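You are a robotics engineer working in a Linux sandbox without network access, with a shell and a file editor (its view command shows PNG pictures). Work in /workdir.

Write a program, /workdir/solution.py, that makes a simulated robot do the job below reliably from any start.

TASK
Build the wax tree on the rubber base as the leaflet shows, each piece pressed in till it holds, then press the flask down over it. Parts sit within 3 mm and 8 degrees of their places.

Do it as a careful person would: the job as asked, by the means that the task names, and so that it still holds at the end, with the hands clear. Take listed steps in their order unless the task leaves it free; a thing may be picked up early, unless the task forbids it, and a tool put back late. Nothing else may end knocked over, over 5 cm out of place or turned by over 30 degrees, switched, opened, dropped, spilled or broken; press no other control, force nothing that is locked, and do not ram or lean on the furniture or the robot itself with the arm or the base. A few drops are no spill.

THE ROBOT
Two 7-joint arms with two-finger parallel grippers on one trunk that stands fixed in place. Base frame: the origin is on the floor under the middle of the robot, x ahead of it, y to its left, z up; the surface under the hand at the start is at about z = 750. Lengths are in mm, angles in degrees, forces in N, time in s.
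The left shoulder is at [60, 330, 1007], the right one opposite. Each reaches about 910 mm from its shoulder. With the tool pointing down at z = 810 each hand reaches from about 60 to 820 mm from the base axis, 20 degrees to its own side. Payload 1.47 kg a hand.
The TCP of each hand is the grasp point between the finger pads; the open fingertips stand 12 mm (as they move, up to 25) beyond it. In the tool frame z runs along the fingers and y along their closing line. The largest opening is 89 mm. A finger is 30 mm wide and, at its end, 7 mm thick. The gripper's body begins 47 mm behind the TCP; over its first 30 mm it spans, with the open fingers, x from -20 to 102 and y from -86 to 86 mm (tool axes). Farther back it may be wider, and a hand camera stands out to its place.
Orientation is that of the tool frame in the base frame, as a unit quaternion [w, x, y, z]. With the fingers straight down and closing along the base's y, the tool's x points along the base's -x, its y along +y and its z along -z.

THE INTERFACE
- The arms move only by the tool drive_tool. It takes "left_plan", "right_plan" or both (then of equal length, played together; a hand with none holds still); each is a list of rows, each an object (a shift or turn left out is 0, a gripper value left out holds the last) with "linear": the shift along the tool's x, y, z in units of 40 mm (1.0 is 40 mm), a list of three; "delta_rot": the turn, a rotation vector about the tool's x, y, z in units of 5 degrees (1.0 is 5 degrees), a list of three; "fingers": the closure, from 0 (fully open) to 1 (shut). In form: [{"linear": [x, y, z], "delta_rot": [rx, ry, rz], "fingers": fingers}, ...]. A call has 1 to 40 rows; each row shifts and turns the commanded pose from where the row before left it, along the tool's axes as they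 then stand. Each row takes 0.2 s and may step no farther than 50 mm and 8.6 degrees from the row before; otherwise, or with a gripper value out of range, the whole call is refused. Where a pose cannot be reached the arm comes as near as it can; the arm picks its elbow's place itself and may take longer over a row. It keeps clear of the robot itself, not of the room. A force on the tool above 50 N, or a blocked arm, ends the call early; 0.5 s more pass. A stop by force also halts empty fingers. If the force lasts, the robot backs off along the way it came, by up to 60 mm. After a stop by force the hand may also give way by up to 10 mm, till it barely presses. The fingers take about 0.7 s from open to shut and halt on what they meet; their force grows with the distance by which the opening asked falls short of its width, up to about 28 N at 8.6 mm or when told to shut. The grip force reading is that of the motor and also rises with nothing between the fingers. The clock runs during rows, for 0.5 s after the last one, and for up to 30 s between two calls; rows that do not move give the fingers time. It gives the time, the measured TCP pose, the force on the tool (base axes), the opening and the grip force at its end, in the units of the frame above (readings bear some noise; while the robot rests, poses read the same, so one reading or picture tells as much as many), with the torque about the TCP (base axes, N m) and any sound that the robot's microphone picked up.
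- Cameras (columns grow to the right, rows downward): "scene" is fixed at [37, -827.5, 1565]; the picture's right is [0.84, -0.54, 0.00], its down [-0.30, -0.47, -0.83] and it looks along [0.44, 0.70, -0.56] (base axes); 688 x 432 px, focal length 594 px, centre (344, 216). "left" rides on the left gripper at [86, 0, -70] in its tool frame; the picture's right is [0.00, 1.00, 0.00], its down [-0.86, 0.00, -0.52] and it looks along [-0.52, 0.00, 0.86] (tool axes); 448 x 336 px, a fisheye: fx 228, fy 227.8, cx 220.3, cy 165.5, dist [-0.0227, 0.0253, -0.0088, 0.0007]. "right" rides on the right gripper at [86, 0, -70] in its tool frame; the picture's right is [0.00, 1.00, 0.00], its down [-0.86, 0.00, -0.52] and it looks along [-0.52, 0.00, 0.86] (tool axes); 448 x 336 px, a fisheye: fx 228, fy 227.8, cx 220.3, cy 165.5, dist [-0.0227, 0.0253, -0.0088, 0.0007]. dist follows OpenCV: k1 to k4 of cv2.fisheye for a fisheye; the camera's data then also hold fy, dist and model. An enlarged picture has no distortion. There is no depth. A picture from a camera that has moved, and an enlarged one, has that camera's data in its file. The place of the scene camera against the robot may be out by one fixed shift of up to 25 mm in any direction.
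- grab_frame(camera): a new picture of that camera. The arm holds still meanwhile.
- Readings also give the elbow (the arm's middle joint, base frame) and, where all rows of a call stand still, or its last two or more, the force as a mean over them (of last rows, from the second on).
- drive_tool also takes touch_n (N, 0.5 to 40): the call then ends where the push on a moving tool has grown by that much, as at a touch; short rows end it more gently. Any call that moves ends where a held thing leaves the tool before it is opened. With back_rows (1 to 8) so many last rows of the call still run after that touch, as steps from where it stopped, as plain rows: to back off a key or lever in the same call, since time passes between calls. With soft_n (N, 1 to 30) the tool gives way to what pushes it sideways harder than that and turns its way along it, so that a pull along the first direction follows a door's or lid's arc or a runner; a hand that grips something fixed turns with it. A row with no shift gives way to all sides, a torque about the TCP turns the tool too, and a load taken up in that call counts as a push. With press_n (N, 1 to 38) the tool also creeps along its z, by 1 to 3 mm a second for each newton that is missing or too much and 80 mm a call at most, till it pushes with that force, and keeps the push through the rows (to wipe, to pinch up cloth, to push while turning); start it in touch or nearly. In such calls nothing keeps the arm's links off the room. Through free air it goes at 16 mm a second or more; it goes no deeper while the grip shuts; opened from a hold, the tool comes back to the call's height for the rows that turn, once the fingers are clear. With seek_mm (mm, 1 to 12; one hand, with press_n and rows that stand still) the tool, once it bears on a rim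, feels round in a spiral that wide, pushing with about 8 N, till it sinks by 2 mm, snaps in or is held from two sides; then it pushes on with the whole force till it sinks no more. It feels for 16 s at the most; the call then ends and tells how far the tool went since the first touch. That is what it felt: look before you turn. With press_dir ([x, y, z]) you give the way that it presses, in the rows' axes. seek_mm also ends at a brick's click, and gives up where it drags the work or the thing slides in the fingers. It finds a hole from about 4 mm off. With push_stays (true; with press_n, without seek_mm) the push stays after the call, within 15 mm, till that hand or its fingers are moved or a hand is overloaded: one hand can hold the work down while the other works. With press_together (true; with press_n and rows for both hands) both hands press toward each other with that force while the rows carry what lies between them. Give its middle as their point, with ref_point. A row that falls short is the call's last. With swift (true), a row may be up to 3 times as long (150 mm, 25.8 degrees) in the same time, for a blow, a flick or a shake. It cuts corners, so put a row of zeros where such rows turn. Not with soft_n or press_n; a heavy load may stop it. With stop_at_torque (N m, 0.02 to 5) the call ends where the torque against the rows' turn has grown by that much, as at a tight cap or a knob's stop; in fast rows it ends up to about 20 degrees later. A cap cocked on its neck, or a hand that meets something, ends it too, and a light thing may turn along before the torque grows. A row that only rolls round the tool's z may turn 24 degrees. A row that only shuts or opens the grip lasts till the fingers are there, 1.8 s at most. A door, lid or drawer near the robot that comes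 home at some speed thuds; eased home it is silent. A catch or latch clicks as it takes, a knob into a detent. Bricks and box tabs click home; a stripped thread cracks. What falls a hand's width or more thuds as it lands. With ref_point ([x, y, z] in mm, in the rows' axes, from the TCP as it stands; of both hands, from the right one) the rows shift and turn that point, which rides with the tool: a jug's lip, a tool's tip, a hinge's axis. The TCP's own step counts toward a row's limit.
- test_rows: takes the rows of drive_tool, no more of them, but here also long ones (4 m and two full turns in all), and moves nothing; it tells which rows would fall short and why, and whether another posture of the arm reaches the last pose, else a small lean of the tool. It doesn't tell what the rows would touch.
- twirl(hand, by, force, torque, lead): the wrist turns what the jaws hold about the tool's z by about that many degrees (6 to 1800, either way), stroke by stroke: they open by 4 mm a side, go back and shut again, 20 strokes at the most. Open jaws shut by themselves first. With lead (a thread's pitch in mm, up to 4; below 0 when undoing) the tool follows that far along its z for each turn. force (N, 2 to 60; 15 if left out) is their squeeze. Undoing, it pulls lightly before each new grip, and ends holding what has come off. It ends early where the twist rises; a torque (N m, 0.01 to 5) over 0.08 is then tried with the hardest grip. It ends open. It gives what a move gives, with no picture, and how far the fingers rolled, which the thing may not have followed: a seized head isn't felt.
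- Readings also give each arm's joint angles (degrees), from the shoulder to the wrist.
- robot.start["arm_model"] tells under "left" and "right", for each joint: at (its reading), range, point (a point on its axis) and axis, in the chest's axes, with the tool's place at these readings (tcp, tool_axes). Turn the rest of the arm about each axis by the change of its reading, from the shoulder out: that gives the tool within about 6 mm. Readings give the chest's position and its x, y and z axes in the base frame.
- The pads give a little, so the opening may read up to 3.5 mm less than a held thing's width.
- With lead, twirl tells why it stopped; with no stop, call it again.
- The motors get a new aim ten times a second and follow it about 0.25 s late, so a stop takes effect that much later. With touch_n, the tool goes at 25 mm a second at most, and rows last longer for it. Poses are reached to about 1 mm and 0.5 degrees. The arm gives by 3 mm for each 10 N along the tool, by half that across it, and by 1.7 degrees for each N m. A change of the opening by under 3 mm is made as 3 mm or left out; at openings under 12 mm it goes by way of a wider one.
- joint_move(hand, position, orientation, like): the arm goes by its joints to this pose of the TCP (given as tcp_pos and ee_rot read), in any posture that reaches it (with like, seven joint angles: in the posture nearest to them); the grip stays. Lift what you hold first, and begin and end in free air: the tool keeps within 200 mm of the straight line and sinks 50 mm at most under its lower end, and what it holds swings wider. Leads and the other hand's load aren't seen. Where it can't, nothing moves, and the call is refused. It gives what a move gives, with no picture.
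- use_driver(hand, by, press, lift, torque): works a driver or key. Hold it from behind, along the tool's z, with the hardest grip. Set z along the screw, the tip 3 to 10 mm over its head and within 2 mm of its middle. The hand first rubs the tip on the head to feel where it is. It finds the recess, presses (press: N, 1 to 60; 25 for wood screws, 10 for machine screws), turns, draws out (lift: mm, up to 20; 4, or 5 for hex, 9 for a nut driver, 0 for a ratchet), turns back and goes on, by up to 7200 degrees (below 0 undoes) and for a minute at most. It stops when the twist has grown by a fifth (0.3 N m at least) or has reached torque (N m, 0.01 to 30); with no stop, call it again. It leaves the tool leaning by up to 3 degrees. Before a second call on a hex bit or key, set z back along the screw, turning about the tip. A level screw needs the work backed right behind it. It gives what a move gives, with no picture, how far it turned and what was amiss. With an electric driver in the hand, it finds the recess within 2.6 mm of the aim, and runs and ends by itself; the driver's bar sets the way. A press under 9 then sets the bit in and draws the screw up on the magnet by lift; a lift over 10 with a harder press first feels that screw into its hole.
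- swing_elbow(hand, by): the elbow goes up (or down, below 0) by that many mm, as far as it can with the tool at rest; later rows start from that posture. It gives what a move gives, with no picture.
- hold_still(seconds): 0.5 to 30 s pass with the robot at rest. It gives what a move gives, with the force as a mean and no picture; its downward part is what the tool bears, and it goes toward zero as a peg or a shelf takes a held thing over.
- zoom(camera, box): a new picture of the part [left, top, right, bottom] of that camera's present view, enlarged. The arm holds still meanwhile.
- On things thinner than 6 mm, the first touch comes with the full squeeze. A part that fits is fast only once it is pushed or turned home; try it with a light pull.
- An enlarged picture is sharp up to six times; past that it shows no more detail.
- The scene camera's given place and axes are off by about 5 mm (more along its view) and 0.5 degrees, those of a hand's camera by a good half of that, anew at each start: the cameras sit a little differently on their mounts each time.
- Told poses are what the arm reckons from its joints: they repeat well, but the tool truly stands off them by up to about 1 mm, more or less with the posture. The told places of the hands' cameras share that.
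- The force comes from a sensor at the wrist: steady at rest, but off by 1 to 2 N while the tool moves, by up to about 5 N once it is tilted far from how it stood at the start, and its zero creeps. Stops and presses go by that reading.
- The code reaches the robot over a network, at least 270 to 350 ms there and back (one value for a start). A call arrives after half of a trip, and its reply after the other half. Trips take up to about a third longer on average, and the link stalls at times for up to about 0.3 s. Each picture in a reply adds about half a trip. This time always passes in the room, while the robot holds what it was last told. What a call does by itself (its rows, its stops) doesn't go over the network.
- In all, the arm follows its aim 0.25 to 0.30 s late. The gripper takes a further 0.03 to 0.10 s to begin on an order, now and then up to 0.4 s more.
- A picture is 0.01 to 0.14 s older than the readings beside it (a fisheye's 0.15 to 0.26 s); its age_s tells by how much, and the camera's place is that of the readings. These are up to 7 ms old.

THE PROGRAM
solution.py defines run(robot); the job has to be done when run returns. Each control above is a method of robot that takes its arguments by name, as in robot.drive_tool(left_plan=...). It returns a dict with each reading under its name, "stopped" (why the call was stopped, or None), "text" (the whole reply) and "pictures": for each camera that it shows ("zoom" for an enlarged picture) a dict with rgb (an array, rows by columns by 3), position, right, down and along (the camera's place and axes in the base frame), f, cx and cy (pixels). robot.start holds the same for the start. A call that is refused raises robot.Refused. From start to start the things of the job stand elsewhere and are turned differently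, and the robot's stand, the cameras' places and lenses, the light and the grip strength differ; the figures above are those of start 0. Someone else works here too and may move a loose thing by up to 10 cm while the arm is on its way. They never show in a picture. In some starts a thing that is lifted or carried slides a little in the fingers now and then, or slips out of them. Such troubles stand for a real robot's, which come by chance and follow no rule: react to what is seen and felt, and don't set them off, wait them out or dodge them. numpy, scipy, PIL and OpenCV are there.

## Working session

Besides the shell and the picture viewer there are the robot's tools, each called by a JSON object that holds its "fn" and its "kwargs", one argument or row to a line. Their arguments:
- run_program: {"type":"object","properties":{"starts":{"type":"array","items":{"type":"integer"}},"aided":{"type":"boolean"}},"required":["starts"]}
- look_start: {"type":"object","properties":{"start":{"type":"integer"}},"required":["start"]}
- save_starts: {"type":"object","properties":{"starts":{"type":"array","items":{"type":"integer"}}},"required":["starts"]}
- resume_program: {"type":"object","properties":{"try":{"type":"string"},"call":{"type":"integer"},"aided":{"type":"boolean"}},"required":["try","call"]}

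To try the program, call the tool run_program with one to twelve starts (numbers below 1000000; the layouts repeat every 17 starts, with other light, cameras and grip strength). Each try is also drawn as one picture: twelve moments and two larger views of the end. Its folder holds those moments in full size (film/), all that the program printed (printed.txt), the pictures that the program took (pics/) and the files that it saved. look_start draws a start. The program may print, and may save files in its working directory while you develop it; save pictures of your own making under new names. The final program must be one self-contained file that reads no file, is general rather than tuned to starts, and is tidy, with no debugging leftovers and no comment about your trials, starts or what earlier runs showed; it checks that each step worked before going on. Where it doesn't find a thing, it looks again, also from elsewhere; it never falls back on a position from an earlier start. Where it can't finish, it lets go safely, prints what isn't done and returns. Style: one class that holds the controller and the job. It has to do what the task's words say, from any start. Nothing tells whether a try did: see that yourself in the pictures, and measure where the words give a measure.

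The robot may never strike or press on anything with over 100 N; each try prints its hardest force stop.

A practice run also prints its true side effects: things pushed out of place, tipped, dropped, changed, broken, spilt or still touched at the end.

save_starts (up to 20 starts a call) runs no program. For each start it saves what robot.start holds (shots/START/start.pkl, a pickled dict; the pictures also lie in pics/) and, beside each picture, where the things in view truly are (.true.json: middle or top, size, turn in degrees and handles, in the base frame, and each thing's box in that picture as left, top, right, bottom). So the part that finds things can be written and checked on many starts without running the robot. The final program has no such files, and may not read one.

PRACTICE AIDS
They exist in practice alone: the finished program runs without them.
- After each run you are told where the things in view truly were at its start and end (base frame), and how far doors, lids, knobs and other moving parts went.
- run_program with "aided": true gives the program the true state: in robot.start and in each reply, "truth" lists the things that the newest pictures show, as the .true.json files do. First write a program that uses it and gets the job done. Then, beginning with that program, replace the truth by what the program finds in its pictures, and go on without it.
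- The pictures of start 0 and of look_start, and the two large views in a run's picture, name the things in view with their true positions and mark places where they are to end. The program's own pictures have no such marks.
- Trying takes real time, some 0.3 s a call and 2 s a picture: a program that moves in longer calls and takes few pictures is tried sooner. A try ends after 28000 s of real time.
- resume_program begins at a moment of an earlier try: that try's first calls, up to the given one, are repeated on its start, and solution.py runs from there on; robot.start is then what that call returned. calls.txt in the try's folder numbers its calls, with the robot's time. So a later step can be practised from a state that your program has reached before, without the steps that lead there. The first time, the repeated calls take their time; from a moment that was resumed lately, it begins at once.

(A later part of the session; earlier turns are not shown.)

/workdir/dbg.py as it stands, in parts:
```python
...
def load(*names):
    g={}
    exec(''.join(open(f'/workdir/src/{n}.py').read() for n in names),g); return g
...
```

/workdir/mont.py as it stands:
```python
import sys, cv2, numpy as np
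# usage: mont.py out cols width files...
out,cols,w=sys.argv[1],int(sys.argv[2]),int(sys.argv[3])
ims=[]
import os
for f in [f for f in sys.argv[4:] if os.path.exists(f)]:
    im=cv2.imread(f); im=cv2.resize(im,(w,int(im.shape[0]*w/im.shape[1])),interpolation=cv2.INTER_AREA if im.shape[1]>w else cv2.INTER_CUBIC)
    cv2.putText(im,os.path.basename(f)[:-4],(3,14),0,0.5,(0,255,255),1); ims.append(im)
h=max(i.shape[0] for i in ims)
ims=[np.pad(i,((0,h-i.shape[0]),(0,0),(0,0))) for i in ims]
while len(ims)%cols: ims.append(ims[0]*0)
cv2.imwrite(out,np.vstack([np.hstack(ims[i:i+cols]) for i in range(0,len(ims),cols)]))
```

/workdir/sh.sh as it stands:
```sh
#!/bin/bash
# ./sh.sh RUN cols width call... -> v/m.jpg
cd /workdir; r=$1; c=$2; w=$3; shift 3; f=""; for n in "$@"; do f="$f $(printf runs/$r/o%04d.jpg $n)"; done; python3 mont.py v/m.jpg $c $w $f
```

```bash
cd /workdir && awk -F'[][ ]' '$2>=470 && $2<=760' runs/024_start5/log.txt | cut -c1-200 | head -150
```

```text
[470 846]   fit examine | m0.86 n259 -0.8 -0.3 1.1 1.3 -0.4 -0.7
[470 846]  lift True l [570.   98.  803.1] o20.1 F[ 0.2  0.2 -1.4] (1s)
[475 855]   fit tree_stays | m0.69 n471 -1.3 -0.8 0.1 0.0 0.0 0.0
[476 858]   watch None parked eye [-302.9 -550.7  243.6] (0s)
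[477 858]   fit sight_up | m0.89 n508 0.1 0.1 0.0 -0.0 0.0 -0.1 | m0.90 n146 -0.5 0.0 0.7 1.0 -0.4 1.2
[479 861]   fit sight_up | m0.88 n384 -0.1 0.2 0.1 -0.0 0.0 -0.3 | m0.89 n205 -0.8 0.1 0.9 0.3 -0.2 -0.2
[481 863]   fit sight_up | m0.88 n352 0.0 -0.0 0.1 0.0 0.0 0.0 | m0.88 n217 -0.4 0.0 0.5 0.4 0.0 -0.0
[483 865]   fit sight_up | m0.86 n362 0.0 -0.1 0.1 0.0 0.0 0.0 | m0.87 n221 -0.2 -0.0 0.3 -0.0 -0.1 -0.0
[485 872]   lower False l [693.7 179.2 872.7] o20.1 F[ 1.4  1.3 -0.2] tip[27.7  0.7 91.7] (2s)
[486 872]   fit sight_up | m0.78 n355 -0.7 0.2 0.1 0.0 -0.0 0.1 | m0.86 n209 -0.0 -0.0 0.1 -0.0 -0.1 -0.0
[486 872]   sits True l [693.5 179.2 872.9] o20.1 F[ 1.4  1.3 -0.2] tip[28.3  0.5 91.8] (0s)
[486 872]  insert True l [693.5 179.2 872.9] o20.1 F[ 1.4  1.3 -0.2] (14s)
[489 876]  fit sight_thing | m0.79 n413 0.5 -0.2 0.1 0.0 0.0 -0.1 | m0.98 n159 0.5 -0.2 0.0 0.5 1.4 -3.6
[489 876] move True l [664.5 177.4 880.9] o23.9 F[ 0.8  1.7 -0.4] (24s)
[489 876] === part 9 signet
[489 876] locate  signet [719.1 180.1 859.4] tilt 0 s0.00 m0.98 (0s)
[489 876] route  signet home 9 grasps left room 1.3 2.2 ease 20 z[-0.  0. -1.] take[ 12  46   0  60   0  72 -75] put[ 12  47   0  60   0  72 -71] (0s)
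[495 887]   fit sight_thing | m0.82 n1020 1.3 1.0 0.3 0.0 -0.2 -0.1 | m1.00 n123 0.7 1.0 0.1 -0.5 -0.3 -0.6
[497 891]   fit sight_thing | m0.82 n946 -0.4 -0.1 0.1 0.0 -0.1 0.1 | m1.00 n129 -0.4 -0.1 0.0 -0.1 -0.6 -0.4
[499 895]  pick True l [719.9 180.7 894.3] o9.1 F[ 0.5  0.5 -1.1] (6s)
[500 896]  twist True l [719.9 180.7 894.2] o9.1 F[ 0.6  0.4 -1.2] (1s)
[502 902]   watch None watching eye [-203.6 -203.6  119.4] (3s)
[504 905]    heard: snap 16 [('heard', 'snap')]
[505 905]   push True l [724.5 180.7 890.3] o9.1 F[ 2.1  1.  15.5] tip[33. -1. 87.] (2s)
[505 905]  press True l [724.5 180.7 890.3] o9.1 F[ 2.1  1.  15.5] (6s)
[508 910]  fit sight_thing | m0.80 n918 0.2 -0.2 0.2 0.0 -0.1 -0.5 | m0.99 n121 0.2 -0.4 -0.2 1.2 0.0 -0.2
[508 910] move True l [720.3 180.7 903.9] o13.7 F[ 0.3  0.3 -1.4] (14s)
[508 910] === part 10 signet
[516 924] locate  signet [717.   67.5 753.9] tilt 83 s0.86 m0.98 (4s)
[516 924] route  signet seat 10 grasps left room 3.0 6.0 ease 16 z[ 0.1 -1.  -0.1] take[  20   63    2   50   -2   66 -139] put[ -13   56    0   76   78   90 -133] (4s)
[521 937]   fit sight_thing | m1.00 n287 -0.5 -0.5 0.2 0.6 -2.3 -0.2
[523 940]   fit sight_thing | m0.99 n266 0.1 0.1 -0.6 -0.1 0.2 0.2
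[525 945]    touch row 9 
[525 945]   lower True l [715.7  66.5 775.7] o27.4 F[ 0.7  0.1 -0.4] (1s)
[526 947]  pick True l [715.7  66.5 775.9] o20.1 F[ 0.8  0.1 -1. ] (6s)
[528 950]   fit examine | m0.90 n294 -0.6 -0.1 0.4 0.9 -0.7 0.4
[528 950]  lift True l [715.2  66.7 800.5] o20.1 F[ 0.5  0.3 -1. ] (2s)
[532 957]   fit tree_stays | m0.74 n469 -0.5 0.4 -0.0 0.0 -0.0 -0.8
[535 965]   watch None watching eye [-158.  -157.4   94.3] (2s)
[537 965]   fit sight_up | m0.72 n1391 -0.3 -0.5 -0.0 0.0 -0.0 0.7 | m0.82 n251 0.3 -0.2 -0.1 -0.3 -0.5 -0.0
[540 969]   fit sight_up | m0.67 n1823 0.1 0.4 0.0 0.1 -0.1 0.1 | m0.83 n337 0.2 -0.1 -0.3 -0.9 0.0 0.2
[543 972]   fit sight_up | m0.64 n1926 0.2 -0.3 0.1 0.1 -0.1 -0.0 | m0.84 n358 0.0 -0.0 -0.0 -0.5 -0.1 0.1
[545 978]   lower False l [689.8 225.1 862.6] o20.1 F[ 0.7 -0.9 -0.1] tip[ 7.5 26.3 92. ] (1s)
[547 978]   fit sight_up | m0.64 n2217 -0.3 -0.4 -0.0 -0.0 -0.1 0.5 | m0.82 n358 -0.3 0.2 0.4 1.2 0.0 -0.6
[547 978]   sits True l [689.8 224.9 862.8] o20.1 F[ 0.7 -0.9 -0.1] tip[ 7.9 25.8 92.1] (0s)
[547 978]  insert True l [689.8 224.9 862.8] o20.1 F[ 0.7 -0.9 -0.1] (18s)
[550 984]  fit sight_thing | m0.82 n697 0.5 0.4 -0.1 0.0 -0.1 0.0 | m0.99 n156 0.4 -0.0 0.1 1.2 0.8 2.3
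[550 984] move True l [679.3 253.1 864.6] o23.9 F[ 0.2 -1.2 -0.1] (28s)
[550 984] === part 10 signet
[550 984] locate  signet [698.6 204.6 859.2] tilt 0 s0.00 m0.99 (0s)
[550 984] route  signet home 10 grasps left room 2.2 5.7 ease 22 z[ 0.  0. -1.] take[ -14   48   42   69  -31   73 -129] put[ 10  39   0  73   0  66 -73] (0s)
[560 1002]   fit sight_thing | m0.86 n1209 0.8 -0.0 0.6 -0.1 0.0 0.1 | m1.00 n118 0.8 0.3 0.0 0.2 0.1 -0.1
[562 1006]   fit sight_thing | m0.86 n1101 -0.0 0.2 0.6 -0.0 -0.0 0.1 | m1.00 n117 -0.1 0.1 -0.1 -0.1 -0.4 0.4
[564 1010]  pick True l [703.  206.8 891.3] o9.1 F[ 0.5 -0.1 -0.9] (7s)
[565 1013]  twist True l [698.7 209.9 891.2] o9.1 F[ 0.4  0.2 -0.8] (1s)
[567 1019]   watch None watching eye [-248.5 -144.4  119.7] (3s)
[569 1023]    heard: snap 16 [('heard', 'snap')]
[570 1023]   push True l [702.4 211.4 888.1] o9.1 F[ 0.   2.5 15.9] tip[12.9 27.4 87.8] (2s)
[570 1023]  press True l [702.4 211.4 888.1] o9.1 F[ 0.   2.5 15.9] (5s)
[573 1028]  fit sight_thing | m0.82 n898 -0.6 0.3 0.1 -0.0 -0.1 -2.4 | m0.94 n126 0.5 -0.4 -0.2 1.5 -0.1 -0.6
[573 1028] move True l [697.4 209.8 903.8] o13.7 F[ 0.5  0.  -0.8] (16s)
[573 1028] === part 11 signet
[581 1041] locate  signet [ 445.9 -105.5  753.6] tilt 84 s0.84 m0.99 (4s)
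[581 1041] route  signet seat 11 grasps left room 3.0 3.2 ease 23 z[ 0.6  0.8 -0.2] take[ 51  38   0  95  -6  49 -57] put[ 37  49   0  83 -81  81 108] (1s)
[588 1057]   fit sight_thing | m0.99 n276 -0.4 0.5 -0.3 1.3 -12.5 1.3
[590 1061]   fit sight_thing | m0.99 n267 0.2 0.3 -0.5 -0.1 -0.2 -0.1
[592 1066]    touch row 7 
[592 1066]   lower True l [ 443.4 -117.3  777. ] o27.7 F[ 0.1  0.1 -0.6] (0s)
[593 1068]  pick True l [ 444.1 -118.2  781.8] o10.6 F[-0.4  1.3  5.7] (7s)
[594 1069]   !! stopped drive_tool stopped in row 1 (left hand): the held thing left the tool; the commanded pose is now the measured one
[594 1069]  lift !! False l [ 444.6 -118.9  782.6] o0.0 F[0.3 0.1 0.2] (0s)
[594 1069] move !! False l [ 444.6 -118.9  782.6] o0.0 F[0.3 0.1 0.2] (7s)
[596 1072] recover None l [ 443.3 -121.7  812.5] o23.9 F[ 0.1  0.3 -1.4] (1s)
[596 1072] === part 11 signet
[602 1083] locate  signet [ 689.7 -189.9  754. ] tilt 83 s0.87 m0.99 (3s)
[602 1083] route  signet seat 11 grasps right room 3.5 6.0 ease 19 z[ 0.2  1.  -0.1] take[12 47  0 78  0 53 42] put[  45   64  -35   73  132   74 -125] (5s)
[607 1097]   fit sight_thing | m0.99 n290 0.1 1.2 -0.5 1.0 2.3 0.0
[609 1100]   fit sight_thing | m0.99 n275 -0.2 0.4 -1.0 -0.1 0.0 -0.0
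[611 1105]    touch row 8 
[611 1105]   lower True r [ 697.  -191.8  775. ] o27.7 F[ 1.1  0.  -0.3] (0s)
[612 1106]  pick True r [ 697.1 -191.8  775.2] o20.1 F[ 1.3  0.1 -0.2] (5s)
[614 1108]   fit examine | m0.89 n288 -0.6 -0.1 1.3 1.0 -0.2 -0.0
[614 1108]  lift True r [ 695.7 -191.6  800. ] o20.1 F[ 1.1  0.  -0.8] (1s)
[615 1112]   !! REFUSED joint_move it found no way there; nothing moved
[618 1118]   fit tree_stays | m0.88 n216 -2.3 -1.6 -0.0 -0.0 -0.0 -0.9
[622 1128]   watch None watching eye [ 57.1 215.3  94.3] (3s)
[624 1128]   fit sight_up | m0.76 n1347 0.5 1.2 0.0 0.0 -0.0 0.1 | m0.99 n323 0.8 0.3 -0.9 0.2 -0.4 0.3
[624 1128]  insert !! False r [695.4 129.9 895.8] o20.1 F[ 0.9  0.2 -0.7] (10s)
[626 1132]   fit examine | m0.70 n282 -0.7 -0.1 0.7 -0.2 0.3 -1.6
[626 1132]  lift True r [695.2 129.5 921.1] o20.1 F[ 0.8  0.1 -0.7] (2s)
[632 1143]   fit tree_stays | m0.89 n209 -0.6 -1.3 -0.0 -0.0 0.0 -0.2
[635 1152]   watch None watching eye [ 57.6 215.5  93.7] (2s)
[637 1152]   fit sight_up | m0.75 n1318 0.9 1.1 0.1 0.0 0.0 0.2 | m0.97 n331 0.6 0.2 -0.7 0.4 -0.4 1.7
[637 1152]  insert !! False r [695.3 130.5 895.1] o20.1 F[0.7 0.1 0.1] (7s)
[639 1156]   fit examine | m0.69 n285 -0.6 -0.2 0.7 -0.4 0.5 -1.5
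[639 1156]  lift True r [695.3 130.6 920.7] o20.1 F[ 1.   0.2 -0.3] (2s)
[645 1166]   fit tree_stays | m0.88 n215 -0.5 -1.1 -0.0 -0.0 0.0 -0.3
[648 1175]   watch None watching eye [ 57.1 214.9  93.4] (2s)
[650 1175]   fit sight_up | m0.77 n1309 0.4 1.3 0.1 0.0 -0.0 0.3 | m0.98 n327 0.5 0.2 -0.6 0.6 -0.7 1.3
[650 1175]  insert !! False r [696.3 130.1 896.2] o20.1 F[ 0.8  0.1 -0.3] (7s)
[652 1179]   fit examine | m0.68 n287 -0.6 -0.1 0.7 -0.4 0.4 -1.3
[652 1179]  lift True r [696.5 130.2 921.3] o20.1 F[ 0.5  0.1 -0.4] (2s)
[658 1189]   fit tree_stays | m0.90 n213 -0.7 -1.2 -0.0 -0.0 0.0 -0.4
[661 1198]   watch None watching eye [ 57.9 215.4  95.6] (2s)
[663 1198]   fit sight_up | m0.76 n1336 0.8 0.9 0.0 0.0 -0.0 0.4 | m0.98 n331 0.8 0.2 -0.8 0.6 -0.5 1.4
[663 1198]  insert !! False r [695.1 130.  895.4] o20.1 F[ 0.6  0.  -0.4] (7s)
[665 1202]   fit examine | m0.68 n279 -0.6 -0.2 0.7 -0.6 0.6 -1.4
[665 1202]  lift True r [695.1 130.1 920.8] o20.1 F[ 1.  -0.2 -0.6] (1s)
[665 1202] move !! False r [695.1 130.1 920.8] o20.1 F[ 1.  -0.2 -0.6] (51s)
[670 1213]   fit examine | m0.90 n284 -0.9 -0.0 0.8 0.7 -0.4 1.1
[672 1220]    touch row 15
[672 1220]   lower True r [563.7 134.8 775.9] o20.1 F[ 1.   0.1 -0.5] tip[-149.1  -21.6    1.4] (1s)
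[674 1223]  set_down True r [564.4 136.2 805.6] o23.9 F[ 0.6 -0.2 -0.6] (7s)
[674 1223] recover None r [564.4 136.2 805.6] o23.9 F[ 0.6 -0.2 -0.6] (8s)
[674 1223] !! ERROR snags
[674 1223] END
```

```bash
cd /workdir && ls runs/024_start5 | head -30; ls runs/024_start5 | wc -l; ls runs/024_start5/state*; cat st.py; cat bench.py | head -50
```

```text
calls.txt
film
film.png
log.txt
log2.txt
o0051.jpg
o0053.jpg
o0058.jpg
o0064.jpg
o0066.jpg
o0068.jpg
o0070.jpg
o0073.jpg
o0076.jpg
o0082.jpg
o0084.jpg
o0090.jpg
o0092.jpg
o0095.jpg
o0108.jpg
o0110.jpg
o0114.jpg
o0117.jpg
o0121.jpg
o0122.jpg
o0124.jpg
o0125.jpg
o0127.jpg
o0128.jpg
o0131.jpg
219
runs/024_start5/state_140.pkl
runs/024_start5/state_183.pkl
runs/024_start5/state_232.pkl
runs/024_start5/state_275.pkl
runs/024_start5/state_344.pkl
runs/024_start5/state_38.pkl
runs/024_start5/state_387.pkl
runs/024_start5/state_42.pkl
runs/024_start5/state_432.pkl
runs/024_start5/state_453.pkl
runs/024_start5/state_489.pkl
runs/024_start5/state_508.pkl
runs/024_start5/state_550.pkl
runs/024_start5/state_573.pkl
runs/024_start5/state_596.pkl
runs/024_start5/state_76.pkl
runs/024_start5/state_95.pkl
import pickle,sys,glob,re,numpy as np
from dbg import *
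G=loadall(); globals().update(G)
run=sys.argv[1]
for n in sys.argv[2:]:
    s=pickle.load(open(f'runs/{run}/state_{n}.pkl','rb'))
    print(n,'wall',s['wall'],'front %.0f'%s['front'],'tree',None if s['tree'] is None else (s['tree'].pose[:2,3].round(1),round(heading(s['tree'].pose[:3,0]),1)),'; '.join('%s %s t%.0f s%.2f'%(t.kind,np.int32(middle(t)),angle_between(t.pose[:3,2],Z),t.score) for t in s['things']))
from dbg import *
import time
G=loadall(); globals().update(G)
MAPS=pickle.load(open('maps.pkl','rb'))
def builder(n):
    b=WaxTreeBuilder(Record(start=pickle.load(open(f'shots/{n}/start.pkl','rb')))); m=MAPS[n]
    b.things=[thing_at(k,P,1) for k,P in m['things']]; b.wood=m['wood'].copy(); b.leaflet=m['leaflet']; b.wall=m['wall']
    base=[t for t in b.things if t.kind=='base'][0]; b.things=[t for t in b.things if t is not base]
    b.tree=body([(SHAPES['base'],np.eye(4))],base.pose,1)
    return b
```

```bash
cd /workdir && cat dbg.py | head -40; sed -n '620,626p' runs/024_start5/log2.txt; sed -n '618,626p' runs/024_start5/calls.txt | cut -c1-300; python3 st.py 024_start5 596
```

```text
import pickle, numpy as np, cv2
np.set_printoptions(precision=2,suppress=True,linewidth=170)
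def load(*names):
    g={}
    exec(''.join(open(f'/workdir/src/{n}.py').read() for n in names),g); return g
def overlay(G,view,placed,k=1):
    im=cv2.resize(view.rgb[:,:,::-1].copy(),None,fx=k,fy=k,interpolation=cv2.INTER_CUBIC)
    for o in G['outlines'](view,placed):
        if len(o[0]):
            for u,v in G['project'](view,o[0])[0]: cv2.circle(im,(int((u+.5)*k),int((v+.5)*k)),0 if k<2 else 1,(255,255,0),-1)
    return im
def grid(ims,cols,out,w=None):
    if w: ims=[cv2.resize(i,(w,w*i.shape[0]//i.shape[1]),interpolation=cv2.INTER_AREA) for i in ims]
    ims=list(ims)
    while len(ims)%cols: ims.append(ims[0]*0)
    cv2.imwrite(out,np.vstack([np.hstack(ims[i:i+cols]) for i in range(0,len(ims),cols)]))
def survey(n):
    return pickle.load(open(f'/workdir/runs/{9 if n<9 else 10:03d}_start{n}/log.pkl','rb'))
def toview(G,l,bal=(1,1,1)):
    v=G['make_view'](l['pic'],l['pose'],bal); v.tool=l['tool']; return v
import glob,json
def loadall():
    g={}
    exec(''.join(open(f).read() for f in sorted(glob.glob('/workdir/src/*.py'))),g); return g
def truths(n):
    T=[]
    for l in survey(n):
        for t in l['truth']:
            if not any(t['name']==u['name'] and t['centre']==u['centre'] for u in T): T.append(t)
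    return T
620 joint_move l [595.6, 259.2, 992.8] o23.9 F[0.0, -0.7, -1.0] M[0.05, 0.04, -0.02] 
621 drive_tool l [729.9, 264.8, 911.5] o23.9 F[0.0, -0.8, -1.3] M[0.06, 0.02, 0.0] 
622 drive_tool l [730.0, 264.7, 911.9] o88.9 F[0.2, -0.9, -1.2] M[0.07, 0.04, -0.02] 
623 zoom 
624 zoom 
625 drive_tool r [695.9, 129.2, 921.2] o20.1 F[0.8, 0.1, -0.7] M[0.12, -0.03, 0.27] 
626 zoom 
618 1117.9 s zoom
619 1120.4 s drive_tool
620 1123.8 s joint_move
621 1126.3 s drive_tool
622 1128.0 s drive_tool
623 1128.3 s zoom
624 1128.8 s zoom
625 1132.0 s drive_tool
626 1132.3 s zoom
596 wall 588.0 front 758 tree (array([693.1, 178.6]), np.float64(2.9)) dome [480  81 754] t79 s0.91; flask [ 557 -142  794] t90 s0.68; signet [ 692 -188  753] t85 s0.65; signet [570 234 754] t90 s0.00; signet [ 444 -118  754] t90 s0.00
```

```bash
cd /workdir && ./sh.sh 024_start5 3 600 503 505 568 570 623 624
```

```text
(no output)
```

View /workdir/v/m.jpg

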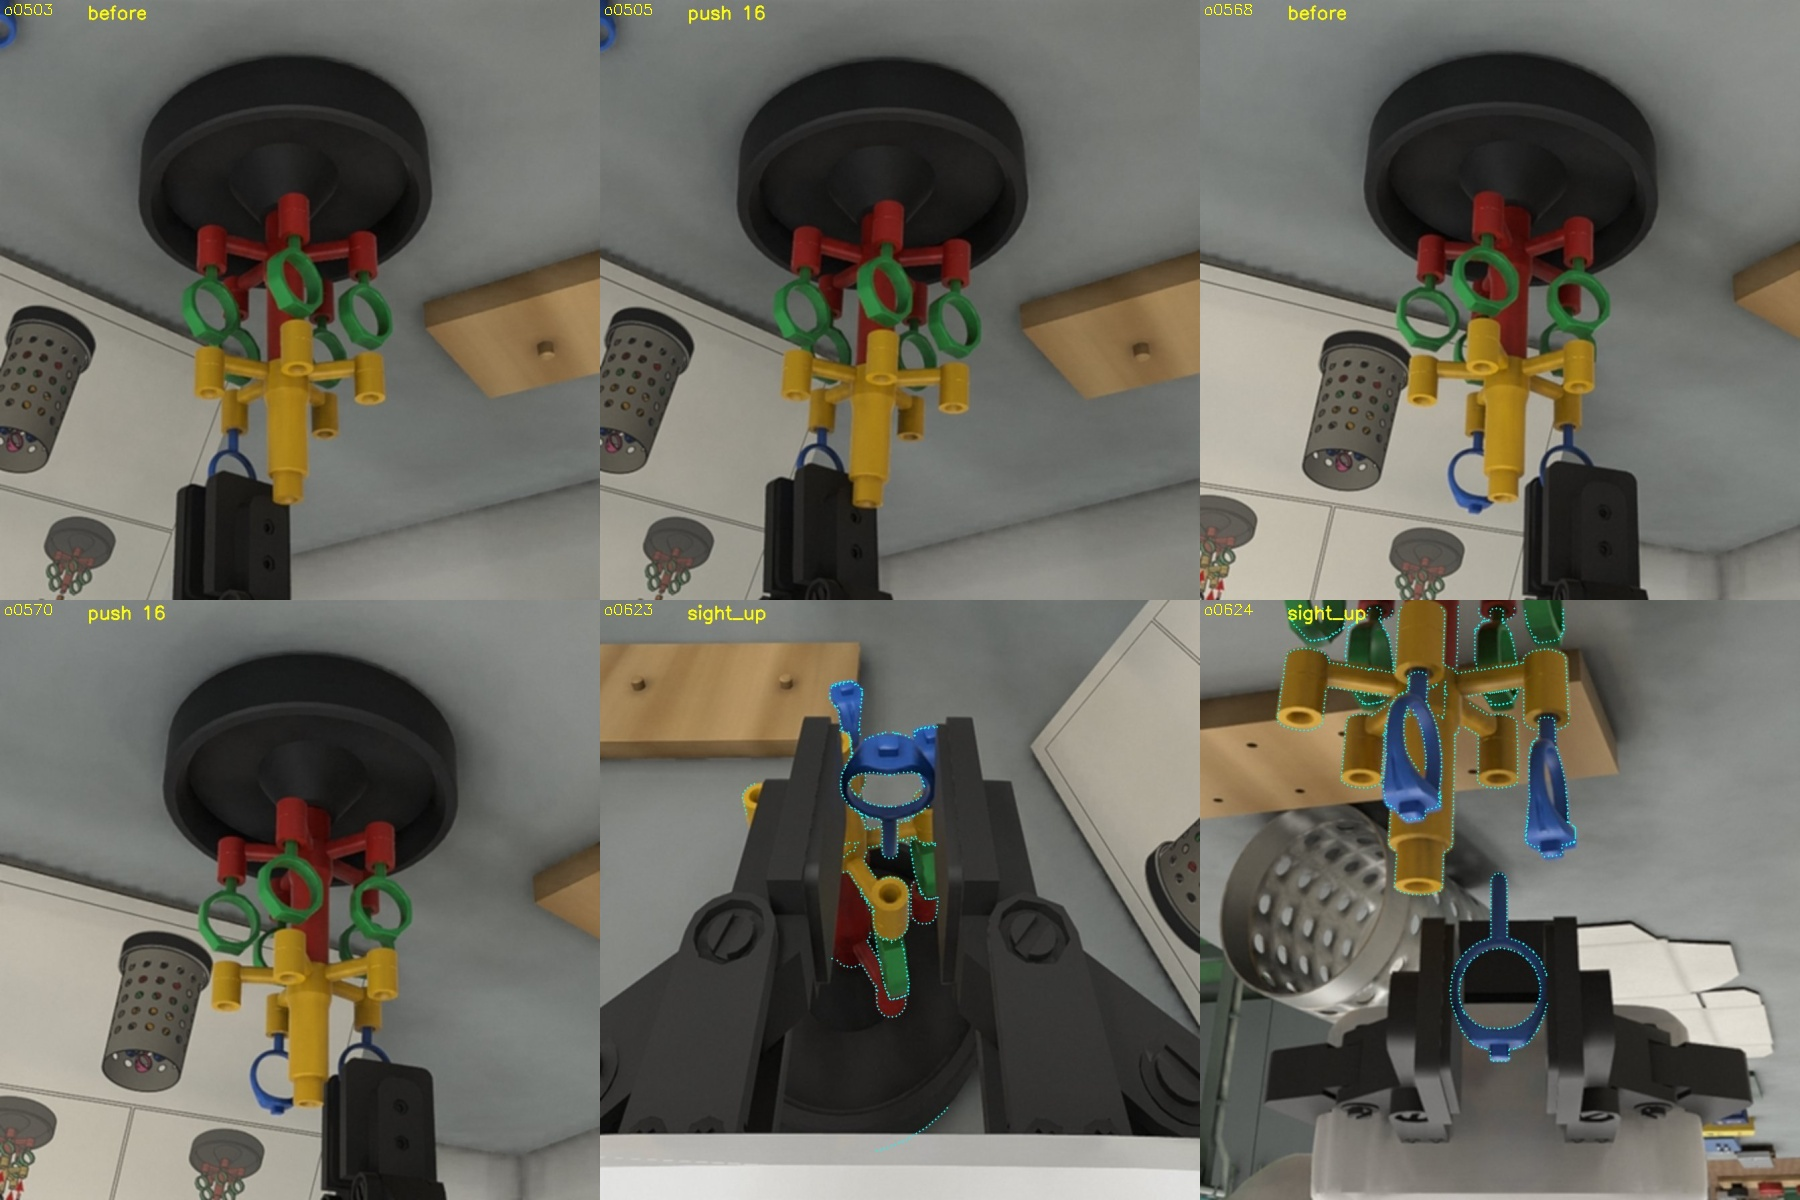

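```bash
cd /workdir && awk -F'[][ ]' '$2>=432 && $2<=470' runs/024_start5/log.txt | cut -c1-200; grep -h "route  signet seat" -A6 runs/02[1-4]*/log.txt | grep "route\|pick " | cut -c1-130; python3 - <<'E'
import json,glob
t=json.load(open(glob.glob('/workdir/shots/5/pics/*scene*.true.json')[0]))
for x in (t if isinstance(t,list) else t['things']):
    if 'signet' in x['name']: print(x)
E
```

```text
[432 764]  fit sight_thing | m0.87 n540 0.6 -0.6 0.3 -0.0 0.0 0.3 | m0.84 n274 -1.0 -0.7 -0.4 1.1 0.3 0.7
[432 764] move True l [692.4 178.5 890.8] o16.7 F[ 0.6 -0.1 -0.5] (32s)
[432 764] === part 9 signet
[440 779] locate  signet [564.6 227.6 753.6] tilt 84 s0.83 m0.98 (4s)
[440 779] route  signet seat 9 grasps left room 3.5 3.3 ease 23 z[ 0.9  0.1 -0.3] take[  6  27   0 113  15  44  58] put[ 71  65 -59 123  14 -37  50] (5s)
[446 796]   fit sight_thing | m1.00 n269 -1.7 -0.2 0.1 -6.4 -10.1 -1.4
[448 800]   fit sight_thing | m1.00 n255 -0.2 -0.3 -0.1 -0.0 -0.5 -0.1
[450 804]    touch row 3 
[450 804]   lower True l [566.2 233.1 778.3] o27.7 F[ 0.7 -0.2 -0.6] (0s)
[451 805]  pick !! False l [570.  234.2 787.2] o7.6 F[-0.7  1.3 13. ] (7s)
[451 805] move !! False l [570.  234.2 787.2] o7.6 F[-0.7  1.3 13. ] (7s)
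[453 809] recover None l [569.4 238.8 807.1] o23.9 F[ 0.6 -0.4 -0.9] (1s)
[453 809] === part 9 signet
[458 816] locate  signet [563.3 100.2 753.9] tilt 83 s0.88 m1.00 (3s)
[458 816] route  signet seat 9 grasps left room 3.5 3.5 ease 23 z[ 0.9  0.1 -0.3] take[23 39  0 91  1 61  5] put[ 71  64 -59 123  13 -36  50] (11s)
[463 835]   fit sight_thing | m1.00 n267 -0.4 0.1 -0.3 0.5 2.0 -0.2
[465 838]   fit sight_thing | m1.00 n247 -0.5 0.1 -0.3 -0.0 -0.1 -0.1
[467 843]    touch row 6 
[467 843]   lower True l [570.2  98.6 778.1] o27.7 F[ 0.4  0.2 -0.9] (0s)
[468 844]  pick True l [570.3  98.7 778.4] o20.1 F[ 0.8  0.6 -0.7] (7s)
[470 846]   fit examine | m0.86 n259 -0.8 -0.3 1.1 1.3 -0.4 -0.7
[470 846]  lift True l [570.   98.  803.1] o20.1 F[ 0.2  0.2 -1.4] (1s)
[387 640] route  signet seat 10 grasps left room 3.5 3.9 ease 15 z[-0.5 -0.8 -0.1] take[ 12  27   0 114   0  38  85] put[ -12   43
[397 664]  pick True l [580.  219.5 775.4] o20.0 F[ 0.  -0.6  0.9] (7s)
[460 776] route  signet seat 10 grasps left room 3.5 4.1 ease 14 z[-0.4 -0.9 -0.1] take[ 19  32   0 105   0  41  32] put[ -14   39
[470 801]  pick True l [593.8 140.9 775.5] o20.0 F[-0.3 -0.6  0.9] (7s)
[518 885] route  signet seat 10 grasps left room 3.3 3.9 ease 14 z[-0.4 -0.9 -0.1] take[ 19  51   0  71   0  56 -89] put[ -14   38
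[528 909]  pick True l [688.4 107.5 775.5] o20.0 F[-0.2 -1.2  0.4] (8s)
[499 873] route  signet seat 9 grasps left room 3.5 4.8 ease 17 z[ 0.8  0.6 -0.1] take[  7  21   0 123   0  34 -28] put[ -13   50 
[509 895]  pick True l [546.5 261.6 775.4] o20.0 F[ 0.  -0.2  0.5] (8s)
[547 958] route  signet seat 10 grasps left room 3.5 6.0 ease 18 z[ 0.5 -0.8 -0.1] take[ 14  25   0 117   0  37  87] put[  14   55
[557 981]  pick True l [564.2 204.4 775.5] o20.0 F[ 0.  -0.1  0.5] (8s)
[595 1047] route  signet seat 11 grasps left room 3.5 1.4 ease 14 z[ 0.5  0.9 -0.1] take[ 30  22   0 121   0  35  65] put[ 28  65 
[605 1072]  pick True l [490.5  74.3 775.5] o20.0 F[-0.1  0.2  0.6] (8s)
[641 1132] route  signet seat 12 grasps left room 3.5 4.0 ease 14 z[ 0.7  0.7 -0.1] take[ 60  56 -43  78  40  60 136] put[ 59  54 
[651 1159]  pick True l [608.4  -6.6 775.4] o20.4 F[0.1 0.  0.3] (9s)
[688 1219] route  signet seat 13 grasps left room 3.5 5.7 ease 20 z[ 0.5  0.9 -0.1] take[ 72  37 -38 108  31  45 128] put[ 32  58 
[698 1247]  pick True l [489.8  -7.4 775.4] o20.0 F[-0.9 -0.1  0.5] (9s)
[366 668] route  signet seat 9 grasps left room 3.5 1.4 ease 11 z[-0.3 -0.9 -0.1] take[  9  14   0 134   0  30 -32] put[ -11   66 
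[376 692]  pick True l [494.6 259.9 775.2] o20.0 F[-0.4 -0.3  0.7] (8s)
[415 759] route  signet seat 10 grasps left room 3.5 6.0 ease 15 z[-0.3 -0.9 -0.1] take[ 41  21   0 124   0  34 100] put[ -12   64
[425 787]  pick True l [423.3   4.8 775.5] o20.0 F[-1.1 -0.8  0.5] (8s)
[468 862] route  signet seat 10 grasps left room 3.5 2.7 ease 16 z[-0.1 -1.  -0.1] take[39 43  0 87  0 49 86] put[ -13   52    0  
[478 885]  pick True l [542.1 -70.  775.2] o20.0 F[-0.5 -0.9  0.2] (7s)
[541 1001] route  signet seat 10 grasps left room 3.5 6.0 ease 15 z[-0.2 -1.  -0.1] take[  9  14   0 134   0  30   4] put[ -12   5
[551 1024]  pick True l [498.4 259.9 775.4] o20.0 F[-0.5 -0.9  0.6] (7s)
[440 779] route  signet seat 9 grasps left room 3.5 3.3 ease 23 z[ 0.9  0.1 -0.3] take[  6  27   0 113  15  44  58] put[ 71  65 -5
[451 805]  pick !! False l [570.  234.2 787.2] o7.6 F[-0.7  1.3 13. ] (7s)
[458 816] route  signet seat 9 grasps left room 3.5 3.5 ease 23 z[ 0.9  0.1 -0.3] take[23 39  0 91  1 61  5] put[ 71  64 -59 123  
[468 844]  pick True l [570.3  98.7 778.4] o20.1 F[ 0.8  0.6 -0.7] (7s)
[516 924] route  signet seat 10 grasps left room 3.0 6.0 ease 16 z[ 0.1 -1.  -0.1] take[  20   63    2   50   -2   66 -139] put[ -
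[526 947]  pick True l [715.7  66.5 775.9] o20.1 F[ 0.8  0.1 -1. ] (6s)
[581 1041] route  signet seat 11 grasps left room 3.0 3.2 ease 23 z[ 0.6  0.8 -0.2] take[ 51  38   0  95  -6  49 -57] put[ 37  49 
[593 1068]  pick True l [ 444.1 -118.2  781.8] o10.6 F[-0.4  1.3  5.7] (7s)
[602 1083] route  signet seat 11 grasps right room 3.5 6.0 ease 19 z[ 0.2  1.  -0.1] take[12 47  0 78  0 53 42] put[  45   64  -35
[612 1106]  pick True r [ 697.1 -191.8  775.2] o20.1 F[ 1.3  0.1 -0.2] (5s)
{'name': 'wax signet', 'centre': [691.0, -189.0, 753.0], 'size': [20.0, 10.0, 37.0], 'yaw': 60.0, 'tilt': 85, 'foot_top_z': [747.0, 760.0], 'box': [415, 332, 434, 341]}
{'name': 'wax signet', 'centre': [445.0, -105.0, 753.0], 'size': [20.0, 10.0, 37.0], 'yaw': 2.0, 'tilt': 85, 'foot_top_z': [745.0, 761.0], 'box': [283, 340, 293, 354]}
{'name': 'wax signet', 'centre': [563.0, 228.0, 753.0], 'size': [20.0, 10.0, 37.0], 'yaw': 152.0, 'tilt': 85, 'foot_top_z': [745.0, 761.0]}
{'name': 'wax signet', 'centre': [715.0, 67.0, 753.0], 'size': [20.0, 10.0, 37.0], 'yaw': -72.0, 'tilt': 85, 'foot_top_z': [747.0, 760.0], 'box': [369, 250, 382, 258]}
{'name': 'wax signet', 'centre': [563.0, 100.0, 753.0], 'size': [20.0, 10.0, 37.0], 'yaw': 72.0, 'tilt': 85, 'foot_top_z': [747.0, 760.0], 'box': [298, 259, 315, 266]}
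```

```bash
cd /workdir && for r in runs/02[1-3]*; do grep -h "route  signet seat" -A1 $r/log.txt | grep "fit" | cut -c1-130 | sed "s|^|$r |"; done; python3 - <<'E'
import json,glob
n=0;k=0
for s in range(17):
    f=glob.glob(f'/workdir/shots/{s}/pics/*scene*.true.json')
    if not f: continue
    t=json.load(open(f[0]))
    print(s,[(x['name'][4:7],x['tilt'],x['foot_top_z'][1]-x['foot_top_z'][0]) for x in (t if isinstance(t,list) else t['things']) if ('signet' in x['name'] or 'dome' in x['name']) and 'tilt' in x])
E
```

```text
runs/021_start0 [392 655]   fit sight_thing | m0.98 n292 0.7 -0.1 -0.7 -2.3 0.7 0.1
runs/021_start0 [465 793]   fit sight_thing | m0.99 n284 -0.6 0.4 -1.2 -11.3 1.3 -1.2
runs/021_start0 [523 901]   fit sight_thing | m0.99 n291 -0.3 1.3 -1.0 1.8 -0.7 0.3
runs/022_start2 [504 886]   fit sight_thing | m0.99 n284 -0.3 0.4 -0.3 1.3 1.8 -0.1
runs/022_start2 [552 973]   fit sight_thing | m0.97 n291 -0.2 -0.4 -0.4 -1.9 0.4 -0.3
runs/022_start2 [600 1063]   fit sight_thing | m0.99 n289 -0.0 -0.5 -0.7 -1.1 1.4 0.1
runs/022_start2 [646 1150]   fit sight_thing | m1.00 n295 0.3 -0.1 -1.0 6.4 -7.6 -1.1
runs/022_start2 [693 1238]   fit sight_thing | m1.00 n293 -0.1 -0.0 -0.6 -2.0 -0.8 0.3
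runs/023_start1 [371 684]   fit sight_thing | m1.00 n280 -1.5 -1.0 -0.7 9.0 -5.8 1.5
runs/023_start1 [420 778]   fit sight_thing | m0.99 n280 -1.0 -0.5 -0.6 -7.1 -9.5 -1.2
runs/023_start1 [473 876]   fit sight_thing | m0.99 n291 0.2 0.4 -1.0 -1.0 1.4 0.0
runs/023_start1 [546 1015]   fit sight_thing | m1.00 n279 -1.1 -0.2 -0.1 -10.9 1.7 -1.1
0 [('sig', 85, 13.0), ('sig', 85, 16.0), ('sig', 85, 13.0), ('sig', 85, 13.0), ('sig', 85, 13.0), ('dom', 82, 20.0)]
1 [('sig', 85, 13.0), ('sig', 85, 16.0), ('sig', 85, 13.0), ('sig', 85, 13.0), ('sig', 85, 13.0), ('dom', 82, 18.0)]
2 [('sig', 85, 16.0), ('sig', 85, 13.0), ('sig', 85, 13.0), ('sig', 85, 13.0), ('sig', 85, 13.0), ('dom', 82, 18.0)]
3 [('sig', 85, 13.0), ('sig', 85, 13.0), ('sig', 85, 16.0), ('sig', 85, 13.0), ('sig', 85, 13.0), ('dom', 82, 18.0)]
4 [('sig', 85, 13.0), ('sig', 85, 16.0), ('sig', 85, 16.0), ('sig', 85, 13.0), ('sig', 85, 13.0), ('dom', 82, 18.0)]
5 [('sig', 85, 13.0), ('sig', 85, 16.0), ('sig', 85, 16.0), ('sig', 85, 13.0), ('sig', 85, 13.0), ('dom', 82, 18.0)]
6 [('sig', 85, 16.0), ('sig', 85, 13.0), ('sig', 85, 16.0), ('sig', 85, 16.0), ('sig', 85, 13.0), ('dom', 82, 18.0)]
7 [('sig', 85, 13.0), ('sig', 85, 13.0), ('sig', 85, 13.0), ('sig', 85, 16.0), ('sig', 85, 13.0), ('dom', 82, 18.0)]
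8 [('sig', 85, 13.0), ('sig', 85, 16.0), ('sig', 85, 13.0), ('sig', 85, 16.0), ('sig', 85, 16.0), ('dom', 82, 18.0)]
9 [('sig', 85, 16.0), ('sig', 85, 16.0), ('sig', 85, 13.0), ('sig', 85, 13.0), ('sig', 85, 13.0), ('dom', 82, 18.0)]
10 [('sig', 85, 16.0), ('sig', 85, 13.0), ('sig', 85, 16.0), ('sig', 85, 13.0), ('sig', 85, 13.0), ('dom', 82, 18.0)]
11 [('sig', 85, 16.0), ('sig', 85, 13.0), ('sig', 85, 13.0), ('sig', 85, 13.0), ('sig', 85, 13.0), ('dom', 82, 18.0)]
12 [('sig', 85, 13.0), ('sig', 85, 16.0), ('sig', 85, 16.0), ('sig', 85, 13.0), ('sig', 85, 13.0), ('dom', 82, 18.0)]
13 [('sig', 85, 16.0), ('sig', 85, 13.0), ('sig', 85, 16.0), ('sig', 85, 13.0), ('sig', 85, 13.0), ('dom', 82, 18.0)]
14 [('sig', 85, 16.0), ('sig', 84, 13.0), ('sig', 85, 13.0), ('sig', 85, 13.0), ('dom', 82, 18.0)]
15 [('sig', 85, 16.0), ('sig', 85, 16.0), ('sig', 85, 13.0), ('sig', 85, 13.0), ('sig', 85, 13.0), ('dom', 82, 18.0)]
16 [('sig', 85, 16.0), ('sig', 85, 16.0), ('sig', 85, 16.0), ('sig', 85, 16.0), ('sig', 85, 13.0), ('dom', 82, 18.0)]
```

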